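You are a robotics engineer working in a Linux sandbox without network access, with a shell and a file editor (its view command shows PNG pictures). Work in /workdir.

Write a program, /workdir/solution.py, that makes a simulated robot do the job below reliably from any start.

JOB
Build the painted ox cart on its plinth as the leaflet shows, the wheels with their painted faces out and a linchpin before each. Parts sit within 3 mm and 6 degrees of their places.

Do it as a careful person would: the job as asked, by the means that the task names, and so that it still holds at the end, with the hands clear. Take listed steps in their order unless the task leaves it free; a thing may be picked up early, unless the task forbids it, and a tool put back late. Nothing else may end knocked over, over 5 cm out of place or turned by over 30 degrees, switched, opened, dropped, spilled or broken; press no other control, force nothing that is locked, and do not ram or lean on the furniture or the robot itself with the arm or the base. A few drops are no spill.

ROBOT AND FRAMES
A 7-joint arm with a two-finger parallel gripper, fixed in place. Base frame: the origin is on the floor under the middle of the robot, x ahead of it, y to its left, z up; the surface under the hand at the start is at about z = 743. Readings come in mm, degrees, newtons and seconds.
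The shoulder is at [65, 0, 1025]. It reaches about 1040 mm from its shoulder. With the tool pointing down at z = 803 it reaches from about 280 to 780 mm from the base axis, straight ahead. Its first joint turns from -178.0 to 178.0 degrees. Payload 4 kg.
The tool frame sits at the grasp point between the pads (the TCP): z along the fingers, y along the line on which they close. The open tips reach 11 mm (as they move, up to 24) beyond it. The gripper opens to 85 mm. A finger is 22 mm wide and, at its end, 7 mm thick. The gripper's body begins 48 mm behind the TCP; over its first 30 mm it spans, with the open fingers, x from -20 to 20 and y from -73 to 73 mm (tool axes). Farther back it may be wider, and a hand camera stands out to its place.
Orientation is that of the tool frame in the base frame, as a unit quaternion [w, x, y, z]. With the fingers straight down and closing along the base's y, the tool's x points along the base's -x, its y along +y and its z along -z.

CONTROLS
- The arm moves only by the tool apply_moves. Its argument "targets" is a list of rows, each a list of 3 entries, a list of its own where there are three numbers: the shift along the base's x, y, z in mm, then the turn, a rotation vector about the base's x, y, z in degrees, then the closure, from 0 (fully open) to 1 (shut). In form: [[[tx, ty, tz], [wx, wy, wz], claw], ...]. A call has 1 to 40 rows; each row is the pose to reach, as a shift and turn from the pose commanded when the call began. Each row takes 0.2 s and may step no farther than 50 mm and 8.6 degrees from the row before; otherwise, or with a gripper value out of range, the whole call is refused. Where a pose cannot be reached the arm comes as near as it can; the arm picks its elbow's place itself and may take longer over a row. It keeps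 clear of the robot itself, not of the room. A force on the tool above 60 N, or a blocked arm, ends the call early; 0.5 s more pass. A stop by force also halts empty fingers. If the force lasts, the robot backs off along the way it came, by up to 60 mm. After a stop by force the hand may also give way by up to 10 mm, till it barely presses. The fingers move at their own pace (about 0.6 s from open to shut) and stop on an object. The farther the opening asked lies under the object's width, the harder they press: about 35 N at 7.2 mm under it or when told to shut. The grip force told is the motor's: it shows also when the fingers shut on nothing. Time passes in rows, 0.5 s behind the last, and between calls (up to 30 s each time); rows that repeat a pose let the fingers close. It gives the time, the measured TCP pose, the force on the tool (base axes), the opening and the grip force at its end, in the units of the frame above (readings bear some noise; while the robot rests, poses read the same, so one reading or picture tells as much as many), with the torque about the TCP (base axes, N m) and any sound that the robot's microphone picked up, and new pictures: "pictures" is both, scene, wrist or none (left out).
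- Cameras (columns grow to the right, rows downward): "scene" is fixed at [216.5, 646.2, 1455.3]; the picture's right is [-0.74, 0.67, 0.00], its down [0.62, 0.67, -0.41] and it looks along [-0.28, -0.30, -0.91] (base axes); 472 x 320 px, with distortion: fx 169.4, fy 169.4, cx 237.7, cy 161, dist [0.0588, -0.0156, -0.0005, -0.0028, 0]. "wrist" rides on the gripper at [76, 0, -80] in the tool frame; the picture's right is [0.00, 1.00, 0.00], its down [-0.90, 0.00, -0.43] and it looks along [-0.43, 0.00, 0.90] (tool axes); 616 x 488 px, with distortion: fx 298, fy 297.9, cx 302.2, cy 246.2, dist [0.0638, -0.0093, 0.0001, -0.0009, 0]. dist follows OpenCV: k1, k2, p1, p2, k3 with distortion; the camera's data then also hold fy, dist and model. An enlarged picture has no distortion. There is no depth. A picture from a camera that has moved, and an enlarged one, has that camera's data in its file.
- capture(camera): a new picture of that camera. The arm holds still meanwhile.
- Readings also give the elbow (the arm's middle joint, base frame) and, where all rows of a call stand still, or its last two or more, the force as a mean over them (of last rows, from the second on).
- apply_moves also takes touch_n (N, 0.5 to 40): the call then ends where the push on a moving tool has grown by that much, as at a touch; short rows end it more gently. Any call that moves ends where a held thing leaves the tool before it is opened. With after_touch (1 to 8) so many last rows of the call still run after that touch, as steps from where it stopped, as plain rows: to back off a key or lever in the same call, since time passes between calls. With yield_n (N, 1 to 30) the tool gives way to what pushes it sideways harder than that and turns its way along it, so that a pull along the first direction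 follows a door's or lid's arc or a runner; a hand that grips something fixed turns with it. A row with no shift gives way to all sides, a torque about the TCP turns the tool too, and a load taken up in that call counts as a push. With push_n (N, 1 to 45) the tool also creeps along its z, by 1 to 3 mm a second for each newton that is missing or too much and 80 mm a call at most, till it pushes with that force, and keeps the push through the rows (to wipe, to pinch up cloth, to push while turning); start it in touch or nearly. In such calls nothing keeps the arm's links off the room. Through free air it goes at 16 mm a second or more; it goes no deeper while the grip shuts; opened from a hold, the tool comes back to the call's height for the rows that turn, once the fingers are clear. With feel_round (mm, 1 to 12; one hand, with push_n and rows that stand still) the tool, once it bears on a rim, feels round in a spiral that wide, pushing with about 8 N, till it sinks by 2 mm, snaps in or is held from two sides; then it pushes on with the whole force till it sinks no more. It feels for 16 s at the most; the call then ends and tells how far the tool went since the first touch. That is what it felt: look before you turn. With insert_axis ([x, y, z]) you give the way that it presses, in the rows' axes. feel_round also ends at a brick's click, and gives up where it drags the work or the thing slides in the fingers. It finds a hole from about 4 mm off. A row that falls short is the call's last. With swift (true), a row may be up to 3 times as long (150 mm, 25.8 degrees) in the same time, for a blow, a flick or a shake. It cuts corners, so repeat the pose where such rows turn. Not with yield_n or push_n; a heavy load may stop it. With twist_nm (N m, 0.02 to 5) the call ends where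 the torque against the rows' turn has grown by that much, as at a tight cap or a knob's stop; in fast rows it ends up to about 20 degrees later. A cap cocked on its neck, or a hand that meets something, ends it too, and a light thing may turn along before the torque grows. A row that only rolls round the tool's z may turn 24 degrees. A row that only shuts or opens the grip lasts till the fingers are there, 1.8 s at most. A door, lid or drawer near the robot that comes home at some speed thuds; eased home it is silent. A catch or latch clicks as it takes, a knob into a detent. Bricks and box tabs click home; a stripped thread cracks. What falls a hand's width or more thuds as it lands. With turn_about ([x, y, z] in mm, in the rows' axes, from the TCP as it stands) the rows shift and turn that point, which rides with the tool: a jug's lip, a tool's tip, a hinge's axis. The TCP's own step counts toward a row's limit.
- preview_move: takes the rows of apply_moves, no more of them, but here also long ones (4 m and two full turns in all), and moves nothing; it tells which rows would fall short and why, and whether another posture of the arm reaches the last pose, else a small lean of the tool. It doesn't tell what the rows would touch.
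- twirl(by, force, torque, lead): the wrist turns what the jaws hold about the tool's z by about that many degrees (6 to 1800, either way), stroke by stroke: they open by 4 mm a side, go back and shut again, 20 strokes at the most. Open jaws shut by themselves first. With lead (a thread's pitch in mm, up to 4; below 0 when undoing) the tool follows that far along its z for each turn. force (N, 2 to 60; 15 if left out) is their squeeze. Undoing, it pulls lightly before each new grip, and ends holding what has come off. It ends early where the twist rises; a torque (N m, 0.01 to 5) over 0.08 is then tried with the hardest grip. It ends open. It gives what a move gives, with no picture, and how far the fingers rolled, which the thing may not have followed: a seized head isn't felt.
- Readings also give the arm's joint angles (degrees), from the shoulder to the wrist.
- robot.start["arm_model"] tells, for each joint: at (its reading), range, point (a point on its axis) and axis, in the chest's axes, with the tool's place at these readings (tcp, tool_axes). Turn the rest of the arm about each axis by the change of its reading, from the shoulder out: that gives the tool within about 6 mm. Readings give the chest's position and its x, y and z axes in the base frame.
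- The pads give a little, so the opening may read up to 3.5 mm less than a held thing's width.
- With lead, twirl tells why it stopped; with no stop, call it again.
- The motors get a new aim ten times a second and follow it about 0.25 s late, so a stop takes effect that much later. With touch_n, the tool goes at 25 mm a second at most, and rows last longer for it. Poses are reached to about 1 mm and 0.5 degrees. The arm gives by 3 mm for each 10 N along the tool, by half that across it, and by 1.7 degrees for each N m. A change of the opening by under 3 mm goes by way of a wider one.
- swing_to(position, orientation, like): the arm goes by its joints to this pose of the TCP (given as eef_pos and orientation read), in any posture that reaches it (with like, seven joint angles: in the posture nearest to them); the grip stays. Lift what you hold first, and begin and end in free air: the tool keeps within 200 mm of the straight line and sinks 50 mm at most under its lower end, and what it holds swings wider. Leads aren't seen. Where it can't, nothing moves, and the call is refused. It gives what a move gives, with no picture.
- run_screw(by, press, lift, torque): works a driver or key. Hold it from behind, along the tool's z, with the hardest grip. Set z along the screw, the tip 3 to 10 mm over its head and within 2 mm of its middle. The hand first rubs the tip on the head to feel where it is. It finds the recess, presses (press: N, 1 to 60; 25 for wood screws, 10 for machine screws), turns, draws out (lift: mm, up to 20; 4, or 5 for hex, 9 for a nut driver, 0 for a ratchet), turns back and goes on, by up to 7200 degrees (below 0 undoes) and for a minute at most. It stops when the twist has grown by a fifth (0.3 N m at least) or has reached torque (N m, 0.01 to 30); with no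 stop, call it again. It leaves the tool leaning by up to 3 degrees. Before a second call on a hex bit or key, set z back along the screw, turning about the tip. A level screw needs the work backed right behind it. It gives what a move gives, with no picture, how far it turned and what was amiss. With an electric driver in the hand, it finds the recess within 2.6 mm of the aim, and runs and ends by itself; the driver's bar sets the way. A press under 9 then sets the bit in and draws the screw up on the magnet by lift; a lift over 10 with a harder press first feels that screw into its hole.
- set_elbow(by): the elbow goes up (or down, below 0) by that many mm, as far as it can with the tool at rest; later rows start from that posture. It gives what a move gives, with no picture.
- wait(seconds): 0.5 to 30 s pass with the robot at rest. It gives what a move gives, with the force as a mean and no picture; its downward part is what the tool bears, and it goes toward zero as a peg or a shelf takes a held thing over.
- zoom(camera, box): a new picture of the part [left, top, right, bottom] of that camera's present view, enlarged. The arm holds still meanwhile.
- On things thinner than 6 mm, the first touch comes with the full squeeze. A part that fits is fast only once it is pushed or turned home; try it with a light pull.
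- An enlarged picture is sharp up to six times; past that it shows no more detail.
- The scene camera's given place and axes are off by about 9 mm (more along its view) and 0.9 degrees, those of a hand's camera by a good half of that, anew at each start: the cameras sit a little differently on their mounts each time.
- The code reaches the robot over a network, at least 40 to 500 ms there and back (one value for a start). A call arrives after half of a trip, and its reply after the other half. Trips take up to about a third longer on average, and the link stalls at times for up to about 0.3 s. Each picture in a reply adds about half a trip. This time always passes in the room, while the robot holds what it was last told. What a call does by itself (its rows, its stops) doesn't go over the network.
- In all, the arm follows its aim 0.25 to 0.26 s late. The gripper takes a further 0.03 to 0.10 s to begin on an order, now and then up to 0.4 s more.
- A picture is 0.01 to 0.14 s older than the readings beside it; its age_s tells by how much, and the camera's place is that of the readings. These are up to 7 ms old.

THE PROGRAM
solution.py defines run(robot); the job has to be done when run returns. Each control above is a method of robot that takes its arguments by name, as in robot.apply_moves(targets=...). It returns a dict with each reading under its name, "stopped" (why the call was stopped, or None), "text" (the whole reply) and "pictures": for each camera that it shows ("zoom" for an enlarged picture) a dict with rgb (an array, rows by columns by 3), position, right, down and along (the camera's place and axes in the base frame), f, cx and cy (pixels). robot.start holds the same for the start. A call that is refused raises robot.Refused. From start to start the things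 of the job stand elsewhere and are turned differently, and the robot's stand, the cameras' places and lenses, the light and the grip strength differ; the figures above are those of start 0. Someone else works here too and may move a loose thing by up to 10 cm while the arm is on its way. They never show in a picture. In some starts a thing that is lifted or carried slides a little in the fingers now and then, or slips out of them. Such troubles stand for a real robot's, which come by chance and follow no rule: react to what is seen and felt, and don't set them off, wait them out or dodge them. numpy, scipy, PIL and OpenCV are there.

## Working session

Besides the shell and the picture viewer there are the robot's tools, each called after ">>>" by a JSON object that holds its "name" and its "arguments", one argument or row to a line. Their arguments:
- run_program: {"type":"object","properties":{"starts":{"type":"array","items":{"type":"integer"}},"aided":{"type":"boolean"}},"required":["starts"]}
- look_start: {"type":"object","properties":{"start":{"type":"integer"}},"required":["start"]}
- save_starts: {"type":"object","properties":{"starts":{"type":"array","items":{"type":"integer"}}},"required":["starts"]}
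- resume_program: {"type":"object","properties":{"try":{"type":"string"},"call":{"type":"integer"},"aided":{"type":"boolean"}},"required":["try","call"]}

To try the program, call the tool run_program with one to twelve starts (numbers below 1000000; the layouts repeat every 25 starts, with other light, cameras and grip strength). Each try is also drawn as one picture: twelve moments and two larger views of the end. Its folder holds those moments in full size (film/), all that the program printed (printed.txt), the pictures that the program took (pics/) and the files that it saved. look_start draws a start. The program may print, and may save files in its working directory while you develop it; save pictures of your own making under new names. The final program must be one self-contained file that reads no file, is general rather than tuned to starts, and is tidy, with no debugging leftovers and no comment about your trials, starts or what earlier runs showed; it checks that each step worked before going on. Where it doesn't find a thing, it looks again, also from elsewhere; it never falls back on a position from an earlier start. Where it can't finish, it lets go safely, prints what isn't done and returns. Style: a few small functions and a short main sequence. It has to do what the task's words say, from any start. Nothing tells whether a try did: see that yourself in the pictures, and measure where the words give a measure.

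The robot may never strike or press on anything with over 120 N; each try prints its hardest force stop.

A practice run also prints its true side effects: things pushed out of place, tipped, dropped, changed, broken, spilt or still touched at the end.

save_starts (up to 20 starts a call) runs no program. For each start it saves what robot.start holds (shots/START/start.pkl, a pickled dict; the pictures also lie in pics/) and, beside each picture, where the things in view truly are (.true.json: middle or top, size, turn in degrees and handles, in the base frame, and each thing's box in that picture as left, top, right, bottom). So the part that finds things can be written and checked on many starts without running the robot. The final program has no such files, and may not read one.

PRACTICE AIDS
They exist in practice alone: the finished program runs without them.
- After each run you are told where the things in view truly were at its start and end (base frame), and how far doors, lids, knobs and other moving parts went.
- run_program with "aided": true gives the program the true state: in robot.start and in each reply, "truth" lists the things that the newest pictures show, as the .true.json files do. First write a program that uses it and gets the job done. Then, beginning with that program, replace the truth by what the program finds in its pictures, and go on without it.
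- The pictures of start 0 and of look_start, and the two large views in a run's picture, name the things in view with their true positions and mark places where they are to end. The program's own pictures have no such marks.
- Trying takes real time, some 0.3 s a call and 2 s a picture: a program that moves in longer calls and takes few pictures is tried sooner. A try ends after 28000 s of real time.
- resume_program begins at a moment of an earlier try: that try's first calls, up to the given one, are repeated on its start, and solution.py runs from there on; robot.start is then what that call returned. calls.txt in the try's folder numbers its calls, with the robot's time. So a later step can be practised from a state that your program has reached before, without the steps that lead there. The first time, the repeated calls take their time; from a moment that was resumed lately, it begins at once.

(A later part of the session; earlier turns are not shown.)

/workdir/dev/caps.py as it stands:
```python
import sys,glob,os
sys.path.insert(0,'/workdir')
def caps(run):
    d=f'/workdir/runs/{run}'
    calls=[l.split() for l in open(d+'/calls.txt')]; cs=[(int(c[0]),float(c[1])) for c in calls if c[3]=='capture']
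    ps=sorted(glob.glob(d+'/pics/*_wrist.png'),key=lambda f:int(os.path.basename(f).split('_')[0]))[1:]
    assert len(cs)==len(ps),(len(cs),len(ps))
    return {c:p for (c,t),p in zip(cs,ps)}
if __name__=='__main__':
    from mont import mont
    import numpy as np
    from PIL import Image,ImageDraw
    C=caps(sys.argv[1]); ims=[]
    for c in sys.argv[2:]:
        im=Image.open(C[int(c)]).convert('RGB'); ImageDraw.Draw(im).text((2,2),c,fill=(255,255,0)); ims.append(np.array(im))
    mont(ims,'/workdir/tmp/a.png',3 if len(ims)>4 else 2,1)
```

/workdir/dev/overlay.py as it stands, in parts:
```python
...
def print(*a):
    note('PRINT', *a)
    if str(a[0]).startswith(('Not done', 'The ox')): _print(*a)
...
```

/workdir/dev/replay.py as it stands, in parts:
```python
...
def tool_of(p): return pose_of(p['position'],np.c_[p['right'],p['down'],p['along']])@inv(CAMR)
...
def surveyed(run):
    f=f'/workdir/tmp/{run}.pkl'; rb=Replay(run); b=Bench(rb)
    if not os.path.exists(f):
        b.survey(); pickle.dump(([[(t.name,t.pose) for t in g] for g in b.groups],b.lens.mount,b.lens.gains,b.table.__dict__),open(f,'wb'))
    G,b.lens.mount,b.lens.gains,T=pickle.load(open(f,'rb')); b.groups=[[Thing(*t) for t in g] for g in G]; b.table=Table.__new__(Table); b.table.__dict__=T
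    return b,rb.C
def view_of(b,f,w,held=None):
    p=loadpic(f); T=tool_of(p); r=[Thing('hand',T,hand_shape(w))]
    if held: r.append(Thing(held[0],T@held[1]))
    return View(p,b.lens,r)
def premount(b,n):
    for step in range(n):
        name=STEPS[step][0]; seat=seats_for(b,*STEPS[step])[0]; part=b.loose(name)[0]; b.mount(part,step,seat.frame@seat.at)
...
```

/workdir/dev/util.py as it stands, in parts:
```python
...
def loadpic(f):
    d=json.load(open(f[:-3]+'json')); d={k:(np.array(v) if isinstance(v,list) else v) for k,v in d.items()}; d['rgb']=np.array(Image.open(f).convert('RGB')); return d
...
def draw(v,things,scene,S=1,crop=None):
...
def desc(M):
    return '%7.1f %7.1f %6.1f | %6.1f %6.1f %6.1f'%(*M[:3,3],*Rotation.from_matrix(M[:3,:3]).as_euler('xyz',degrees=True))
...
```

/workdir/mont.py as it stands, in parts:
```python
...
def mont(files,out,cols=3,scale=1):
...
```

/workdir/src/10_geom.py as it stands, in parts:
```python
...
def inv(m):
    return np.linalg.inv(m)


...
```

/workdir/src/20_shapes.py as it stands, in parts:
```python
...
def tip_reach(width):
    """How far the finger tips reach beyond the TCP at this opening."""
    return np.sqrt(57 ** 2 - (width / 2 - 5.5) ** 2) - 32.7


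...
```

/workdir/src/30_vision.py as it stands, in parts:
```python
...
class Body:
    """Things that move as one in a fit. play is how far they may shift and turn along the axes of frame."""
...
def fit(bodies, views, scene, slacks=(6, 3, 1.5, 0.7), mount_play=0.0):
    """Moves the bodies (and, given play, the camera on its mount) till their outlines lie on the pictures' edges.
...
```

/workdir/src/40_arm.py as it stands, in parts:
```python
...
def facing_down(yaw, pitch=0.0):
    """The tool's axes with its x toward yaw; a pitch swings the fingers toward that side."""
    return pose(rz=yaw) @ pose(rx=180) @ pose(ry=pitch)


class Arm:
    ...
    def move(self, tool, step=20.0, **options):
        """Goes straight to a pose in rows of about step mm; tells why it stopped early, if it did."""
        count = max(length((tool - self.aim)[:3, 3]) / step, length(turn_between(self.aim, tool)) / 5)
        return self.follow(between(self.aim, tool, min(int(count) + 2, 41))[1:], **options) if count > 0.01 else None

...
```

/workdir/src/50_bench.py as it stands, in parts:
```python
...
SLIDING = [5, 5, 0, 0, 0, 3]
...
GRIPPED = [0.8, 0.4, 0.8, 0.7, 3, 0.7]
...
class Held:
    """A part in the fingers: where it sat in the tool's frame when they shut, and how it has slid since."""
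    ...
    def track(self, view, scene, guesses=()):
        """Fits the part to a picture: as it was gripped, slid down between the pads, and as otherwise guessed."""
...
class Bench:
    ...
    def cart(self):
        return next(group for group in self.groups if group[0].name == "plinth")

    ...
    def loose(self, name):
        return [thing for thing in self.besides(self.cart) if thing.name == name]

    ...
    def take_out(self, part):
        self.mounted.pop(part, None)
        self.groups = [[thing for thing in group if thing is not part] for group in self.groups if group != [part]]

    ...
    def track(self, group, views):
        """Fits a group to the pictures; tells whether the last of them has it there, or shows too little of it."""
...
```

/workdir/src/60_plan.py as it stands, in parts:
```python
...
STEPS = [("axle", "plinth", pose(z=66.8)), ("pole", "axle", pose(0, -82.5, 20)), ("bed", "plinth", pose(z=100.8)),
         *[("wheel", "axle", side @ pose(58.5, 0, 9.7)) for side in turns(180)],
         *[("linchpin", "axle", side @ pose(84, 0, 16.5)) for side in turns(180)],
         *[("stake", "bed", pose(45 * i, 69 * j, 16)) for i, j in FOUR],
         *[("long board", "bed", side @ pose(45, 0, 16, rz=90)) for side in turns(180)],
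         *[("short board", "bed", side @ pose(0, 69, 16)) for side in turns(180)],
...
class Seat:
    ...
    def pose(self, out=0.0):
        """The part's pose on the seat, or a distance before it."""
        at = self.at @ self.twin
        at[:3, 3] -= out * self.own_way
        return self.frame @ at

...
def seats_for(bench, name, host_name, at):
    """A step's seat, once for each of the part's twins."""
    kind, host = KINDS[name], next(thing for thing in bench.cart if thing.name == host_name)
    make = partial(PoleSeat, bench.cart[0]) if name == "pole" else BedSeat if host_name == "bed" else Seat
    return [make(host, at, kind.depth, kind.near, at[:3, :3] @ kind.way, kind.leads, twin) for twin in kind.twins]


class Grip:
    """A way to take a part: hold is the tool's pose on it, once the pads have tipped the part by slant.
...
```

View /workdir/tmp/a.png

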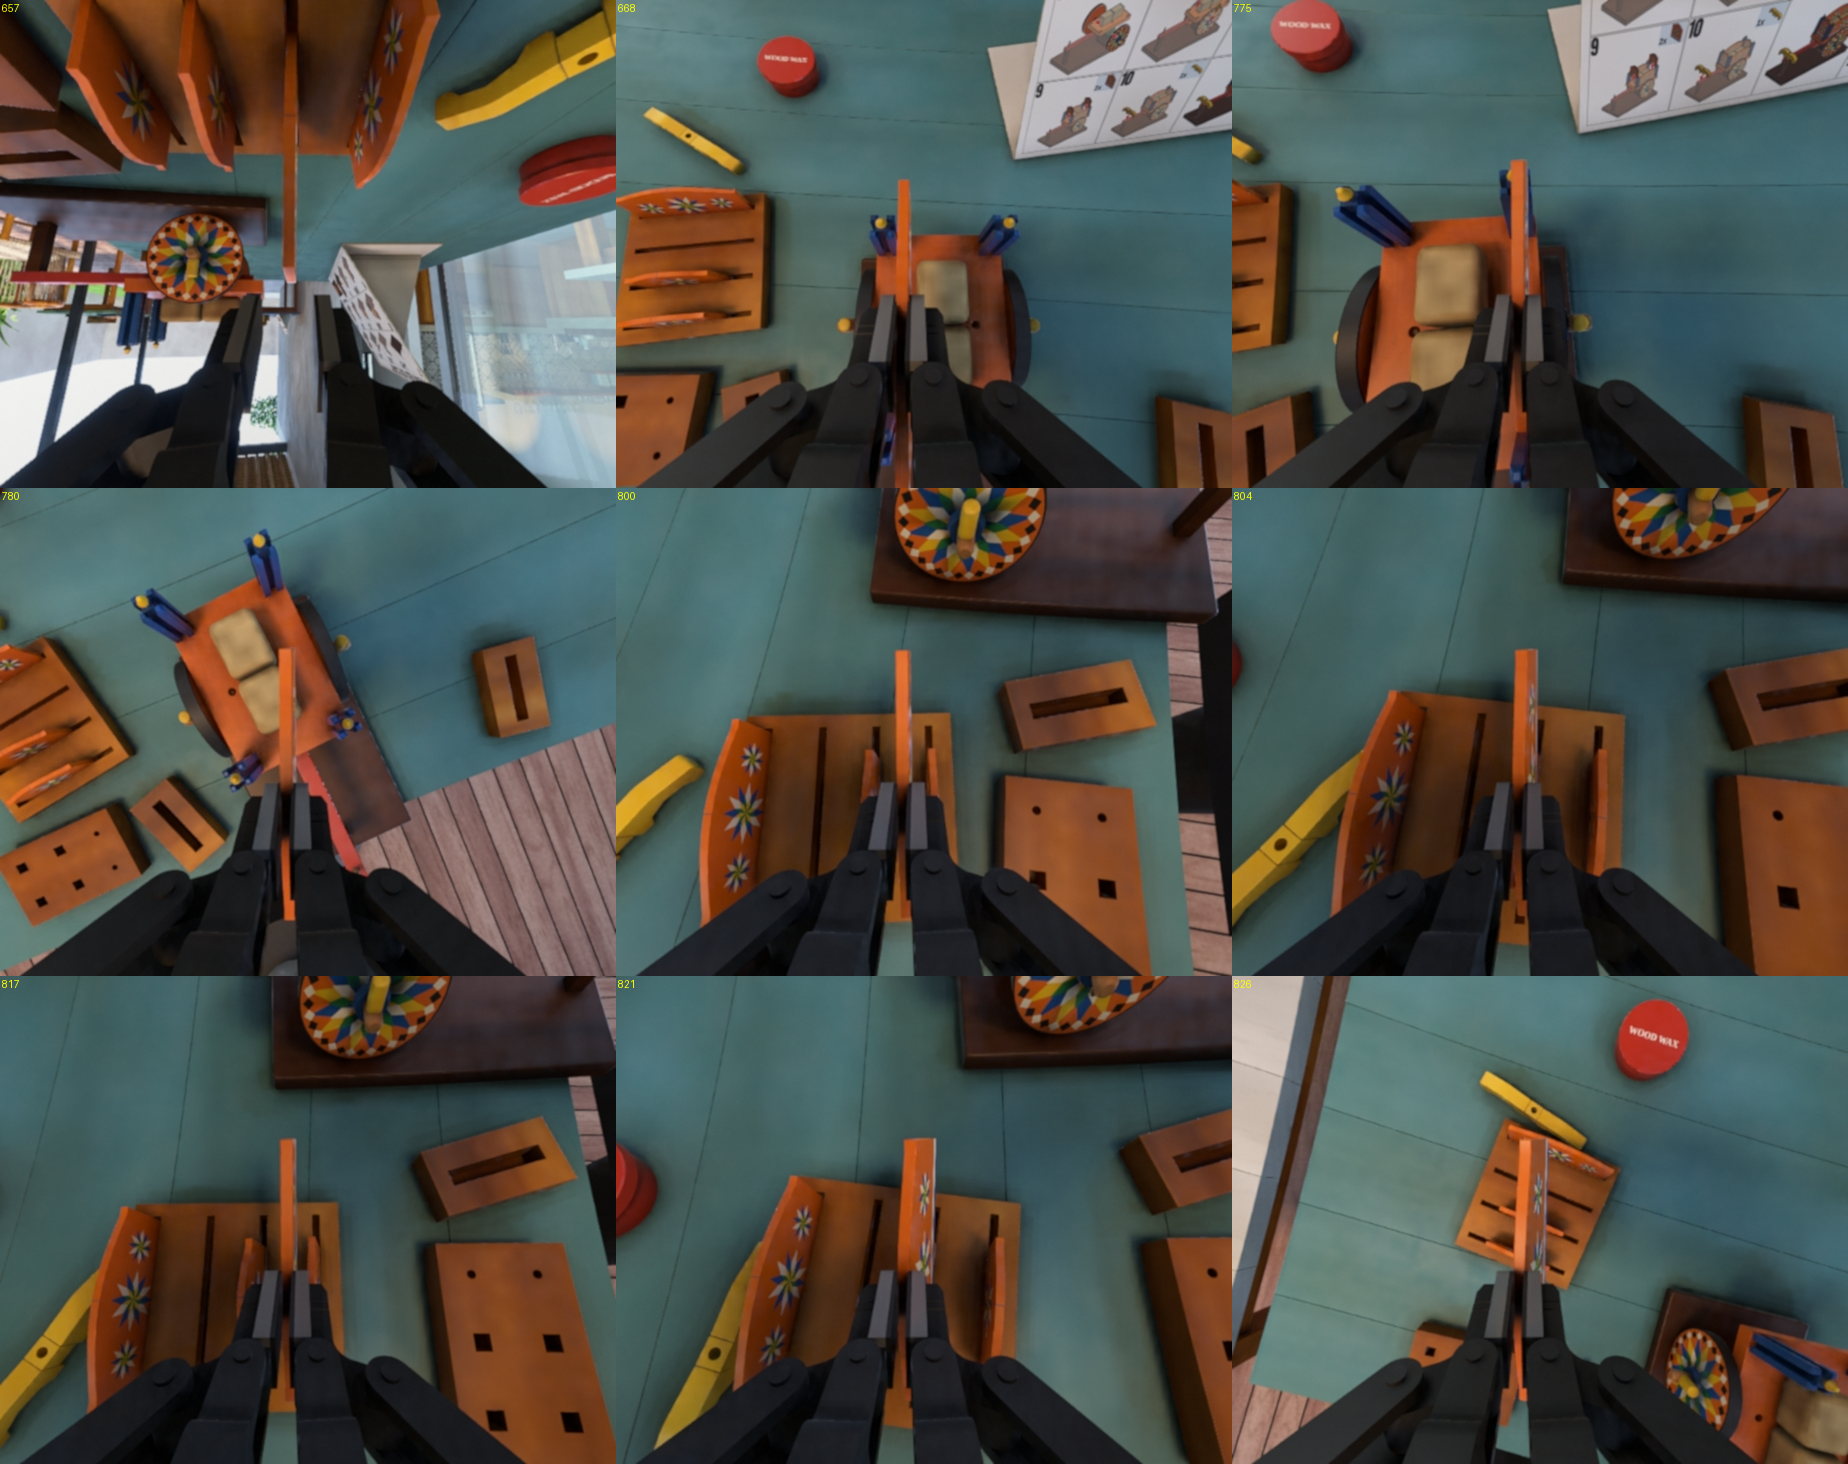

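```bash
cd /workdir/dev; export OMP_NUM_THREADS=1; cat > r2.py <<'E'
from replay import *
import warnings; warnings.simplefilter('ignore')
b,C=surveyed('030_start223'); premount(b,11); part=b.loose('long board')[0]; b.take_out(part)
T=tool_of(loadpic(C[671])); 
for step in (11,12):
    for s in seats_for(b,*STEPS[step]):
        print(step,desc(inv(s.pose(72))@T))
seat=seats_for(b,*STEPS[11])[0]
T=tool_of(loadpic(C[668]))
hold=pose(0,0,45)@facing_down(0,-40)@pose(z=8-tip_reach(5))
print(desc(hold))
for x in (0,20,-20):
  hold=pose(x,0,45)@facing_down(0,-40)@pose(z=8-tip_reach(5)); 
  v=view_of(b,C[668],4,('long board',inv(hold))); r=v.riders[1]
  body=Body([r],GRIPPED,T@pose(z=tip_reach(5)-6)); print(x,fit([body],[v],b.things,(4,2,1,.7)),body.moved,body.seen)
hold=pose(0,0,45)@facing_down(0,-40)@pose(z=8-tip_reach(5))
H=Held(Grip(part,hold,np.eye(4),0,5,8,0),inv(hold),GRIPPED,[])
ims=[]
for c in [c for c in C if 660<c<822]:
    v=view_of(b,C[c],4,('long board',H.at)); T=v.riders[0].pose
    if not (c in (714,718) or 720<c<731 or 785<c<797): 
        if c<790: b.track(b.cart,[v])
        H.track(v,b.things); 
        res=[]
        for ry in range(-40,41,5):
            v.riders[1].pose=T@H.anchor; body=Body([v.riders[1]],[2,.4,2,.7,4,.7],T@pose(z=tip_reach(5)-6)); body.move(np.r_[0,0,0,0,ry,0.]); body.moved[:]=0
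            q=fit([body],[v],b.things,(4,2,1,.7)); body.moved[4]+=ry; res.append((round(q,2),body.moved.round(1).tolist(),body.seen))
        res.sort(reverse=True)
        print(c,'tracked',H.slid.round(1),'| best',res[0],res[1],'worst',res[-1][0])
        if c in (668,678,700,775):
            v.riders[1].pose=T@H.at; ims.append(draw(v,[v.riders[1]],b.things,2)[200:,400:800])
mont(ims,'../tmp/a.png',4)
E
time python r2.py
```

```text
11   -11.1     0.3   60.3 |  179.8  -43.3   -1.0
11    11.1    -0.3   60.3 |  179.8  -43.3  179.0
12    11.1    89.7   60.3 |  179.8  -43.3  179.0
12   -11.1   -89.7   60.3 |  179.8  -43.3   -1.0
   10.4     0.0   57.4 |  180.0   40.0    0.0
0 0.1676896406068833 [ 0.19  0.14 -0.03 -0.62 -0.98  0.44] 95
20 0.38762788086626593 [-0.15  0.74  0.15  0.67 -0.76  1.73] 75
-20 0.11558603085796947 [-0.04  0.23 -0.01  0.74  0.68  0.59] 112
668 tracked [-0.3  0.6 26.5  1.1 -0.3  0.8] | best (np.float64(0.35), [-0.0, 0.0, -0.1, -0.1, -40.6, 0.4], np.int64(76)) (np.float64(0.33), [-0.9, 0.1, 0.2, 0.4, 30.8, 0.5], np.int64(53)) worst 0.12
671 tracked [-0.3  0.5 23.9  1.1 -0.2  0.8] | best (np.float64(0.31), [-0.0, 0.1, 0.1, 0.6, -40.4, 0.4], np.int64(94)) (np.float64(0.23), [0.2, -0.1, 0.3, 1.1, 28.3, 0.2], np.int64(55)) worst 0.03
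673 tracked [-0.3  0.5 22.8  1.3  0.   0.6] | best (np.float64(0.31), [-0.0, -0.0, -0.1, 0.2, -40.4, 0.1], np.int64(73)) (np.float64(0.22), [0.1, 0.2, 0.2, 0.4, -10.9, 0.3], np.int64(92)) worst 0.07
676 tracked [-0.1  0.4 14.9  1.1 -0.8  0.8] | best (np.float64(0.59), [-0.9, 0.4, 0.6, 0.2, -43.7, 1.4], np.int64(57)) (np.float64(0.37), [-0.1, 0.2, 0.1, -0.1, -35.7, 0.6], np.int64(96)) worst 0.13
678 tracked [-0.2  0.4 18.7  0.9 -0.6  0.5] | best (np.float64(0.42), [-1.4, 0.4, 0.3, 0.1, 11.8, 1.1], np.int64(75)) (np.float64(0.41), [-0.1, 0.0, 0.0, -0.1, -35.6, 0.5], np.int64(88)) worst 0.12
682 tracked [-0.2  0.4 21.8  0.9 -1.   0.5] | best (np.float64(0.37), [-0.2, 0.2, 0.6, 0.5, -43.6, 1.6], np.int64(56)) (np.float64(0.28), [-0.1, 0.2, 0.1, -0.4, -35.3, 0.2], np.int64(86)) worst 0.0
684 tracked [-0.4  0.2 26.1  0.9 -1.5  0.2] | best (np.float64(0.6), [-0.3, 0.1, 0.0, 0.2, -40.9, 0.6], np.int64(84)) (np.float64(0.4), [-3.8, 0.2, -0.5, 0.1, 8.1, 0.7], np.int64(76)) worst 0.0
688 tracked [-0.4  0.4 27.1  0.8 -0.7  0.4] | best (np.float64(0.29), [-5.8, 0.7, 0.1, 1.3, 4.3, 1.9], np.int64(70)) (np.float64(0.28), [-0.0, 0.2, -0.0, 0.1, -35.4, 0.6], np.int64(99)) worst 0.1
690 tracked [-0.3  0.4 21.2  0.8 -0.6  0.7] | best (np.float64(0.49), [-0.1, 0.4, 0.5, 0.9, 28.2, 1.2], np.int64(37)) (np.float64(0.39), [-3.9, 0.7, -0.1, 1.5, 7.6, 1.9], np.int64(68)) worst 0.14
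693 tracked [-0.1  0.5 15.8  1.3 -0.7  0.8] | best (np.float64(0.57), [-0.5, 0.4, 0.8, 0.4, -42.9, 1.3], np.int64(79)) (np.float64(0.46), [0.2, 0.4, -2.3, 1.0, 25.7, 1.1], np.int64(43)) worst 0.1
695 tracked [-0.2  0.4 21.7  0.8 -0.6  0.4] | best (np.float64(0.64), [-0.4, 0.4, 0.6, 0.2, -43.2, 1.4], np.int64(71)) (np.float64(0.45), [-4.5, -0.3, -1.1, 0.4, -46.9, 0.6], np.int64(80)) worst 0.11
698 tracked [-0.3  0.2 13.8  0.3  1.2  0.2] | best (np.float64(0.45), [-0.7, 0.3, 0.1, 0.5, 16.8, 0.9], np.int64(55)) (np.float64(0.45), [-1.5, 0.0, -2.4, 0.3, -49.7, 0.4], np.int64(82)) worst 0.09
700 tracked [-1.   0.7  0.8  2.5 10.6  0.5] | best (np.float64(0.35), [-2.8, 0.7, 0.5, 1.5, 9.2, 1.9], np.int64(70)) (np.float64(0.34), [1.4, 0.3, -2.8, 0.7, 25.5, 0.9], np.int64(43)) worst 0.11
703 tracked [-0.2  0.4 14.7  1.   0.6  0.2] | best (np.float64(0.46), [-1.1, 0.2, 0.2, -0.2, -39.8, 0.3], np.int64(72)) (np.float64(0.45), [-0.7, 0.2, -0.0, -0.5, -35.9, 0.6], np.int64(70)) worst 0.15
706 tracked [-0.2  0.3 17.4  0.7 -0.3  0.5] | best (np.float64(0.72), [-2.0, 0.4, 0.5, 0.4, -48.0, 0.4], np.int64(84)) (np.float64(0.56), [-1.1, 0.4, 0.8, 0.6, -37.2, 1.0], np.int64(76)) worst 0.0
708 tracked [-1.   0.6  0.7  2.2  9.3  0.5] | best (np.float64(0.58), [-0.1, 0.4, 0.7, 1.0, 27.5, 1.4], np.int64(42)) (np.float64(0.42), [1.0, 0.3, -1.2, 0.4, 23.4, 0.9], np.int64(61)) worst 0.05
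732 tracked [-0.4  0.3 21.7  0.8  0.2  0.3] | best (np.float64(0.37), [-0.6, 0.1, -0.8, 0.4, -39.1, 0.2], np.int64(80)) (np.float64(0.35), [-0.2, 0.6, 1.3, 0.2, -41.3, 1.1], np.int64(62)) worst 0.16
735 tracked [-0.4  0.3 21.7  0.8  0.2  0.3] | best (np.float64(0.38), [0.3, 0.3, 0.2, 0.5, 18.3, 0.9], np.int64(51)) (np.float64(0.36), [0.0, 0.5, 1.2, 0.1, -41.3, 1.2], np.int64(65)) worst 0.04
737 tracked [-0.3  0.2 20.9  0.7 -0.8  0.4] | best (np.float64(0.33), [-0.7, 0.1, -0.2, 0.6, 12.3, 0.8], np.int64(71)) (np.float64(0.32), [-0.1, 0.6, 1.3, 0.1, -41.3, 1.0], np.int64(63)) worst 0.01
740 tracked [-0.3  0.5 21.5  0.9 -0.4  0.8] | best (np.float64(0.4), [-0.4, 0.3, 0.5, 0.7, 24.1, 1.1], np.int64(44)) (np.float64(0.32), [-0.9, 0.0, -0.1, 0.9, 12.0, 0.8], np.int64(85)) worst 0.05
742 tracked [-0.3  0.3 20.8  0.5 -0.4  0.6] | best (np.float64(0.4), [-0.5, 0.3, -0.3, 0.5, 21.4, 0.9], np.int64(48)) (np.float64(0.4), [-1.0, 0.3, 0.8, 0.6, 24.1, 1.0], np.int64(48)) worst 0.13
745 tracked [-0.4  0.3 20.4  0.4 -0.1  0.7] | best (np.float64(0.37), [-0.0, 0.4, -0.0, 0.6, 25.2, 1.2], np.int64(54)) (np.float64(0.37), [-1.2, 0.6, -0.0, 0.3, -36.2, 1.3], np.int64(91)) worst 0.11
747 tracked [-0.4  0.  13.2  0.2  1.2  0.2] | best (np.float64(0.41), [0.4, 0.0, 0.5, 0.3, -37.5, -0.1], np.int64(75)) (np.float64(0.37), [-0.2, 0.1, 0.2, 0.6, 23.9, 0.6], np.int64(69)) worst 0.16
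750 tracked [-0.4  0.2 18.9  0.5  0.5  0.4] | best (np.float64(0.42), [0.4, -0.0, 0.8, -0.2, -38.1, 0.2], np.int64(82)) (np.float64(0.4), [-0.5, 0.5, 1.0, 0.4, -37.3, 1.2], np.int64(87)) worst 0.1
752 tracked [-0.4  0.  19.2  0.3  1.   0.1] | best (np.float64(0.43), [-4.8, -0.0, -0.7, -0.0, -46.1, 0.4], np.int64(73)) (np.float64(0.34), [1.2, 0.5, -2.1, 0.4, 25.0, 1.4], np.int64(64)) worst 0.17
756 tracked [-0.4  0.2 19.2  0.4  0.5  0.6] | best (np.float64(0.43), [-0.7, 0.3, 0.6, 0.6, 23.8, 0.8], np.int64(45)) (np.float64(0.42), [0.3, 0.1, 0.4, 0.0, -38.0, 0.5], np.int64(80)) worst 0.09
758 tracked [-0.4  0.2 19.2  0.4  0.5  0.6] | best (np.float64(0.5), [0.0, 0.5, 0.4, 1.1, 28.6, 1.5], np.int64(38)) (np.float64(0.45), [-0.3, 0.4, 1.3, 0.2, -38.9, 1.0], np.int64(78)) worst 0.09
762 tracked [-0.3  0.4 19.2  0.6  0.2  0.6] | best (np.float64(0.43), [-1.0, 0.3, 0.9, 0.6, 24.0, 1.0], np.int64(44)) (np.float64(0.35), [0.1, -0.0, 0.2, 1.3, 17.9, 0.7], np.int64(64)) worst 0.01
764 tracked [-0.3  0.5 19.4  0.6  0.3  1. ] | best (np.float64(0.45), [0.0, -0.0, 0.1, -0.4, -40.7, 0.7], np.int64(70)) (np.float64(0.42), [0.2, 0.4, -0.1, 1.0, 24.9, 1.2], np.int64(44)) worst 0.17
768 tracked [-0.3  0.4 19.4  0.7 -0.2  0.9] | best (np.float64(0.46), [-0.1, 0.4, 0.1, 0.8, 24.7, 1.2], np.int64(43)) (np.float64(0.35), [0.4, -0.2, 0.4, 0.4, -37.7, 0.1], np.int64(59)) worst 0.06
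770 tracked [-0.3  0.4 19.7  0.5 -0.3  0.7] | best (np.float64(0.38), [-0.0, 0.1, 0.3, -0.2, -25.4, 0.8], np.int64(96)) (np.float64(0.36), [0.5, 0.3, -0.0, 0.7, 24.1, 1.1], np.int64(50)) worst 0.11
773 tracked [-0.3  0.4 19.6  0.6 -0.3  0.7] | best (np.float64(0.39), [-0.8, 0.4, 0.8, 0.7, 24.0, 1.1], np.int64(55)) (np.float64(0.38), [-0.0, 0.0, -0.1, -0.1, -40.4, 0.6], np.int64(71)) worst 0.12
775 tracked [-0.3  0.4 19.6  0.6 -0.1  0.7] | best (np.float64(0.46), [-0.5, -0.0, 0.0, 1.4, 16.6, 1.0], np.int64(76)) (np.float64(0.46), [-4.2, -0.4, -0.8, 1.0, -46.6, 0.3], np.int64(60)) worst 0.08
780 tracked [-0.3  0.4 19.6  0.6 -0.1  0.7] | best (np.float64(0.52), [-0.4, 0.7, 1.2, 0.3, -37.1, 0.9], np.int64(49)) (np.float64(0.5), [0.2, 0.1, 0.7, -0.1, -37.2, 0.3], np.int64(78)) worst 0.0
784 tracked [-0.3  0.4 19.6  0.6 -0.1  0.7] | best (np.float64(0.41), [0.2, 0.0, -0.0, -0.0, -39.3, 0.3], np.int64(80)) (np.float64(0.41), [-0.2, 0.1, 0.2, -0.0, -36.1, 0.2], np.int64(86)) worst 0.09
800 tracked [-0.3  0.4 19.6  0.6 -0.1  0.7] | best (np.float64(0.32), [-0.9, -0.1, -0.2, 1.2, 11.9, 0.8], np.int64(77)) (np.float64(0.29), [-0.3, 0.2, 0.2, 0.4, -26.6, 0.5], np.int64(89)) worst 0.0
804 tracked [ 0.1  0.8 15.8  1.9 -1.4  0.8] | best (np.float64(0.37), [-0.7, 0.7, 1.0, 0.3, -38.1, 1.8], np.int64(42)) (np.float64(0.33), [-0.6, 0.6, 0.9, 0.2, -43.2, 1.9], np.int64(49)) worst 0.02
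808 tracked [-0.5  0.5 18.5  0.7 -0.8  1.2] | best (np.float64(0.36), [-2.3, 0.3, -0.1, -0.2, -39.7, 0.5], np.int64(79)) (np.float64(0.29), [-1.2, 0.1, -0.1, -0.0, -42.7, 0.2], np.int64(73)) worst 0.07
812 tracked [-0.5  0.5 18.5  0.7 -0.8  1.2] | best (np.float64(0.33), [-6.8, -0.0, -1.0, 0.7, 2.5, 0.6], np.int64(76)) (np.float64(0.29), [0.2, -0.2, 0.4, 1.3, -2.7, 0.6], np.int64(97)) worst 0.03
817 tracked [-0.5  0.5 18.5  0.7 -0.8  1.2] | best (np.float64(0.31), [0.6, -0.1, -0.2, 1.0, 13.9, 0.9], np.int64(82)) (np.float64(0.3), [-0.6, -0.0, -0.5, 0.9, 12.3, 0.8], np.int64(78)) worst 0.0
821 tracked [-0.1  0.9 16.4  2.  -1.   2. ] | best (np.float64(0.34), [0.5, -0.0, 0.2, 0.3, 27.7, 0.1], np.int64(67)) (np.float64(0.34), [0.1, -0.0, -1.3, 0.3, 23.2, 0.1], np.int64(89)) worst 0.05
real	1m40.706s
user	1m40.352s
sys	0m0.389s
```

View /workdir/tmp/a.png

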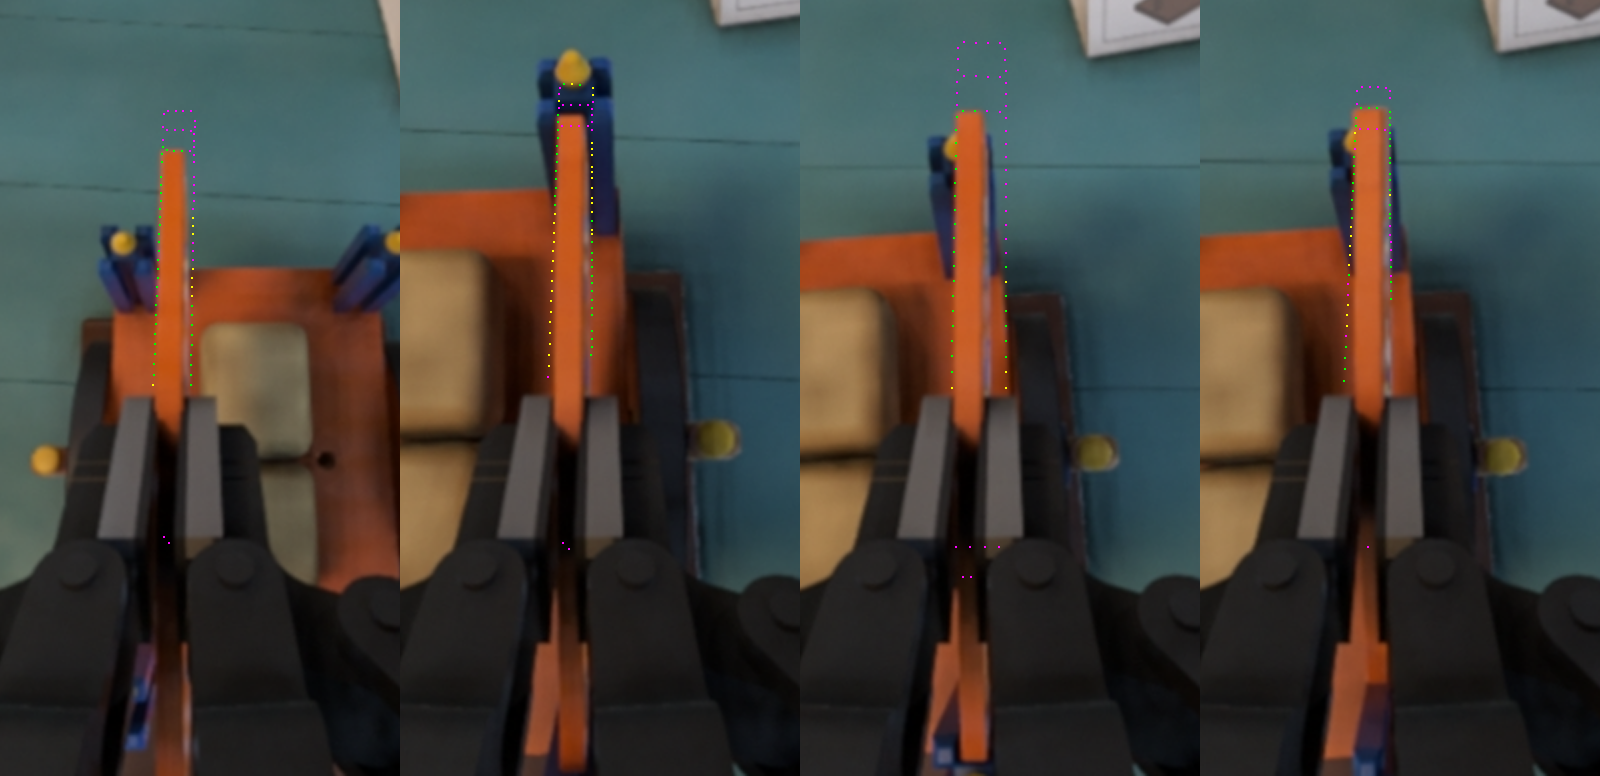

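```bash
cd /workdir/dev; export OMP_NUM_THREADS=1; sed -i 's/facing_down(0,-40)/facing_down(0,40)/g; s/for c in \[c for c in C if 660<c<822\]/for c in (668,671,673,676,678,682,684,688,690,693,700,708,735,745,775,800,804)/' r2.py; time python r2.py | sed 's/np.float64//g; s/np.int64//g'
```

```text
11   -11.1     0.3   60.3 |  179.8  -43.3   -1.0
11    11.1    -0.3   60.3 |  179.8  -43.3  179.0
12    11.1    89.7   60.3 |  179.8  -43.3  179.0
12   -11.1   -89.7   60.3 |  179.8  -43.3   -1.0
  -10.4     0.0   57.4 |  180.0  -40.0    0.0
0 0.6715788656016632 [-0.61 -0.21 -0.13  0.32 -4.65 -0.01] 70
20 0.5652663726427867 [-0.05 -0.27 -0.01  0.22 -0.61 -0.04] 39
-20 0.3033938032611674 [-0.   -0.09  0.    0.51  0.03  0.14] 102
668 tracked [-0.1 -0.1  5.1  0.4 -0.8 -0.3] | best ((0.65), [-0.1, -0.2, -0.0, 0.3, -6.0, -0.0], (67)) ((0.64), [1.1, -0.2, 0.3, 0.3, -8.4, -0.0], (65)) worst 0.33
671 tracked [-0.5 -0.1  0.3  0.3 -4.8 -0.3] | best ((0.66), [-1.4, -0.1, -0.2, 0.3, -3.1, -0.0], (67)) ((0.63), [-0.2, -0.1, 0.1, 0.3, -6.0, -0.1], (67)) worst 0.23
673 tracked [-0.  -0.1  3.4  0.2 -1.  -0.1] | best ((0.74), [1.9, -0.2, 0.5, 0.2, -6.7, -0.2], (62)) ((0.74), [0.8, -0.2, 0.3, 0.1, -4.3, -0.2], (63)) worst 0.21
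676 tracked [-0.  -0.1  3.3  0.9 -0.1 -0.6] | best ((0.72), [-1.4, 0.0, -0.2, -0.2, 18.6, -0.0], (61)) ((0.69), [1.1, -0.1, 0.5, -0.1, 9.8, 0.1], (79)) worst 0.44
678 tracked [-0.  -0.2  3.6  1.3 -0.2 -0.6] | best ((0.94), [-1.2, 0.1, 0.2, 0.0, 17.3, 0.2], (43)) ((0.73), [-1.5, 0.2, 0.6, 0.6, 30.7, 1.0], (46)) worst 0.42
682 tracked [ 0.  -0.2 -0.1 -0.4  1.3 -0.1] | best ((0.78), [2.3, -0.1, 0.4, -0.1, 3.7, -0.1], (78)) ((0.77), [-0.6, -0.0, 0.5, 1.3, 12.9, 0.6], (61)) worst 0.38
684 tracked [ 0.1 -0.1 -0.1 -0.2  1.  -0. ] | best ((0.91), [2.2, -0.1, 0.3, -0.1, 4.1, -0.1], (74)) ((0.81), [-1.3, 0.1, 0.1, 0.1, 18.2, 0.0], (88)) worst 0.39
688 tracked [-0.  -0.1  3.2  1.  -0.1 -0.4] | best ((0.77), [-0.4, 0.0, 0.5, -0.0, 12.5, 0.1], (83)) ((0.74), [-1.1, 0.3, 0.4, -0.0, 32.2, 1.2], (51)) worst 0.41
690 tracked [ 0.  -0.2 -0.   0.1  0.4 -0.1] | best ((0.75), [1.6, -0.1, 0.5, 0.3, 6.5, 0.3], (84)) ((0.75), [-0.4, -0.1, 0.2, 0.5, 13.9, 0.3], (91)) worst 0.37
693 tracked [-0.  -0.1  0.1  1.1 -0.2 -0.5] | best ((0.83), [0.8, -0.1, 0.4, -0.4, 9.6, 0.0], (75)) ((0.8), [-1.2, 0.2, 0.7, 0.3, 28.3, 1.0], (62)) worst 0.45
700 tracked [ 0.  -0.3 -0.9 -0.3  0.4  0.1] | best ((0.75), [-0.0, -0.4, -0.3, 1.5, -40.1, 0.5], (24)) ((0.74), [2.0, -0.3, 0.4, 1.0, 6.8, 0.6], (67)) worst 0.32
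708 tracked [-0.  -0.2  0.  -0.1 -0.1 -0.3] | best ((0.89), [1.2, -0.0, 0.1, 0.0, 17.2, -0.1], (86)) ((0.84), [0.8, 0.1, 0.3, 0.1, 20.6, -0.0], (79)) worst 0.14
735 tracked [ 0.  -0.  -1.3  1.3  0.3  0. ] | best ((0.69), [-0.4, -0.3, 0.0, 1.2, 13.7, 0.9], (60)) ((0.66), [-1.1, -0.3, 0.0, 0.8, 18.1, 0.7], (83)) worst 0.33
745 tracked [-0.  -0.3  0.   1.4 -0.1 -0.4] | best ((0.9), [-0.6, -0.3, 0.1, 1.2, 18.2, 0.8], (72)) ((0.66), [0.1, -0.4, -0.2, 1.3, -29.9, 0.4], (28)) worst 0.33
775 tracked [-0.  -0.4 -0.   1.1  0.2 -0.6] | best ((0.77), [0.1, -0.4, -0.2, 1.3, -29.8, 0.4], (28)) ((0.76), [0.1, -0.4, -0.2, 1.4, -34.9, 0.5], (26)) worst 0.23
800 tracked [ 0.  -0.1  1.7  1.1  0.1 -0.4] | best ((0.84), [-0.9, -0.2, 0.0, 0.9, 19.1, 0.8], (89)) ((0.83), [-0.4, -0.1, -0.1, 1.1, 15.5, 0.7], (62)) worst 0.19
804 tracked [-0.   0.3  0.1 -0.1 -0.2  0.3] | best ((0.67), [0.8, 0.5, 1.0, -0.3, 10.0, 0.5], (68)) ((0.67), [0.0, 0.6, 0.7, -0.5, 13.8, 0.7], (77)) worst 0.32
real	0m44.607s
user	0m44.456s
sys	0m0.224s
```

View /workdir/tmp/a.png

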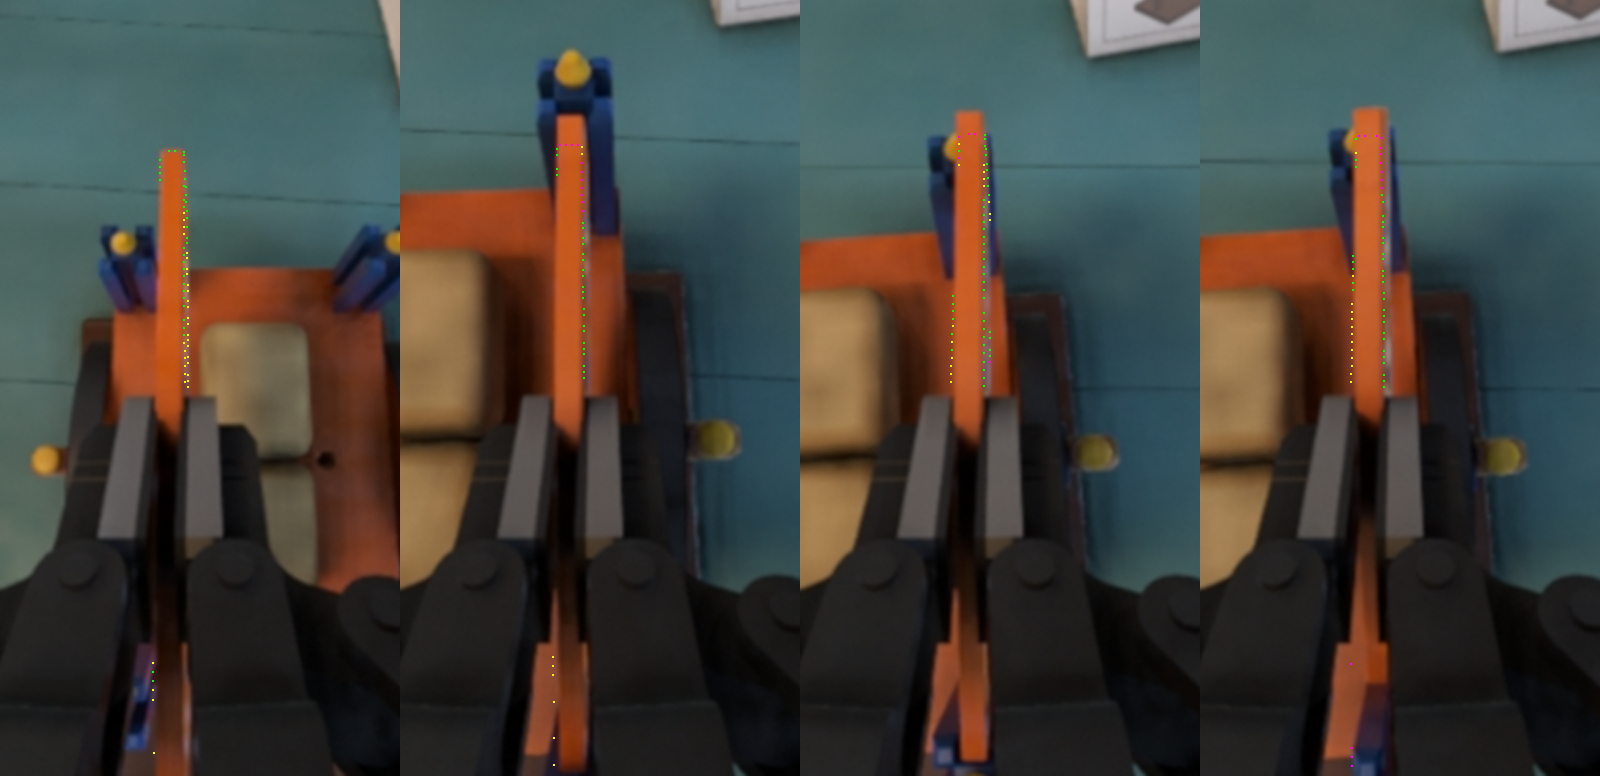

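```bash
cd /workdir/dev; export OMP_NUM_THREADS=1; cat > r3.py <<'E'
from replay import *
import warnings; warnings.simplefilter('ignore')
b,C=surveyed('030_start223'); premount(b,11); part=b.loose('long board')[0]; b.take_out(part)
hold=pose(0,0,45)@facing_down(0,40)@pose(z=8-tip_reach(5))
print([c for c in C if 400<c<660])
base=[t.pose for t in b.cart]; P=b.cart[0].pose
def rock(cs,held=None,w=85):
    for t,p in zip(b.cart,base): t.pose=p
    V=[view_of(b,C[c],w,held) for c in cs]
    q0=fit([Body(b.cart[:1],SLIDING)],V,b.things,(4,2,1)); d=b.cart[0].pose@inv(P); out=[]
    for t,p in zip(b.cart[1:],base[1:]): t.pose=d@p
    top=[t for t in b.cart if t.name in('bed','stake')]; p0=[t.pose for t in top]
    for r0 in (0,-2.5):
        for t,p in zip(top,p0): t.pose=p
        body=Body(top,[1,.5,0,3,0,1],b.cart[0].pose@pose(0,10,66.8)); body.move(np.r_[0,0,0,r0,0,0.]); q=fit([body],V,b.things,(4,2,1)); out+=[round(q,2),body.moved.round(1)]
    print(cs,'plinth',round(q0,2),(inv(P)@b.cart[0].pose)[:2,3].round(1),*out)
def tool(c): return inv(P)@tool_of(loadpic(C[c]))
for c in C:
    if 440<c<530: print(c,desc(tool(c)))
H=('long board',inv(hold))
for cs in ([668,671,673],[676,678],[682,684],[714,718],[780,784]): rock(cs,H,4)
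rock([657],None,21)
E
time python r3.py | sed 's/np.float64//g; s/np.int64//g'
```

```text
[406, 409, 411, 417, 421, 423, 427, 429, 437, 440, 442, 448, 452, 454, 457, 459, 468, 471, 473, 479, 483, 485, 489, 491, 499, 502, 504, 510, 514, 516, 519, 521, 534, 538, 542, 546, 550, 554, 558, 562, 567, 569, 580, 583, 585, 591, 599, 605, 612, 614, 625, 628, 630, 633, 635, 639, 646, 650, 655, 657]
442   -45.2    68.0  197.2 |  179.7    0.3   -0.1
448   -44.7    68.4  239.2 |  179.8    0.3   -0.1
452   -59.6    87.9  269.4 | -179.9   -0.1  126.6
454   -25.7    79.8  269.4 | -180.0    0.1   26.8
457  -369.5   -69.4  231.2 |  180.0    0.0   -1.2
459  -369.2   -69.0  127.1 |  179.9    0.0   -1.2
468    45.4  -139.3  286.1 |  179.9   -0.1   -0.2
471    44.7   -69.8  203.0 |  179.7    0.5   -0.2
473    45.6   -70.0  195.9 |  179.8    0.5   -0.2
479    46.0   -69.7  240.0 |  179.6    0.7   -0.2
483    37.4   -46.8  271.3 |  180.0    0.2  108.1
485    67.3   -65.2  271.8 |  180.0   -0.1    8.6
489  -370.3  -117.5  231.0 |  179.9   -0.1   -0.6
491  -370.6  -117.7  127.0 |  179.9   -0.1   -0.6
499   -44.2  -139.2  286.0 |  179.9   -0.0   -0.1
502   -43.9   -70.1  204.2 |  179.8    0.9   -0.1
504   -43.8   -69.9  196.7 |  179.8    0.9   -0.1
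510   -44.1   -70.0  241.1 |  179.9    0.9   -0.1
514   -57.6   -49.0  272.4 | -179.9   -0.1  121.1
516   -23.6   -61.1  271.9 | -179.8    0.0   21.4
519  -287.4    97.1  232.3 |  179.9   -0.1    6.0
521  -287.4    97.0  100.4 |  179.9   -0.1    6.0
[668, 671, 673] plinth 0.95 [0.4 0.4] 0.71 [-0.1 -0.4  0.  -0.1  0.  -0.4] 0.72 [-0.1 -0.4  0.  -0.1  0.  -0.4]
[676, 678] plinth 0.93 [-0.3  0.8] 0.43 [ 1.1 -0.1  0.  -0.1  0.   0.4] 0.41 [ 1.2 -0.   0.  -1.   0.   0.5]
[682, 684] plinth 0.9 [-0.1  0.8] 0.6 [ 0.9 -0.2  0.  -1.3  0.   0.5] 0.6 [ 0.9 -0.2  0.  -1.3  0.   0.5]
[714, 718] plinth 0.96 [-0.9 -0.1] 0.63 [ 0.8 -0.1  0.  -2.9  0.   0.2] 0.64 [ 0.9 -0.1  0.  -3.   0.   0.2]
[780, 784] plinth 0.97 [-0.7 -0. ] 0.78 [ 0.8 -0.2  0.  -1.4  0.   0.5] 0.78 [ 0.8 -0.2  0.  -1.4  0.   0.6]
[657] plinth 0.61 [-3.8  0.2] 0.48 [ 0.4  0.2  0.  -0.9  0.  -0.4] 0.43 [ 0.4  0.2  0.  -0.9  0.  -0.4]
real	0m6.260s
user	0m6.053s
sys	0m0.257s
```

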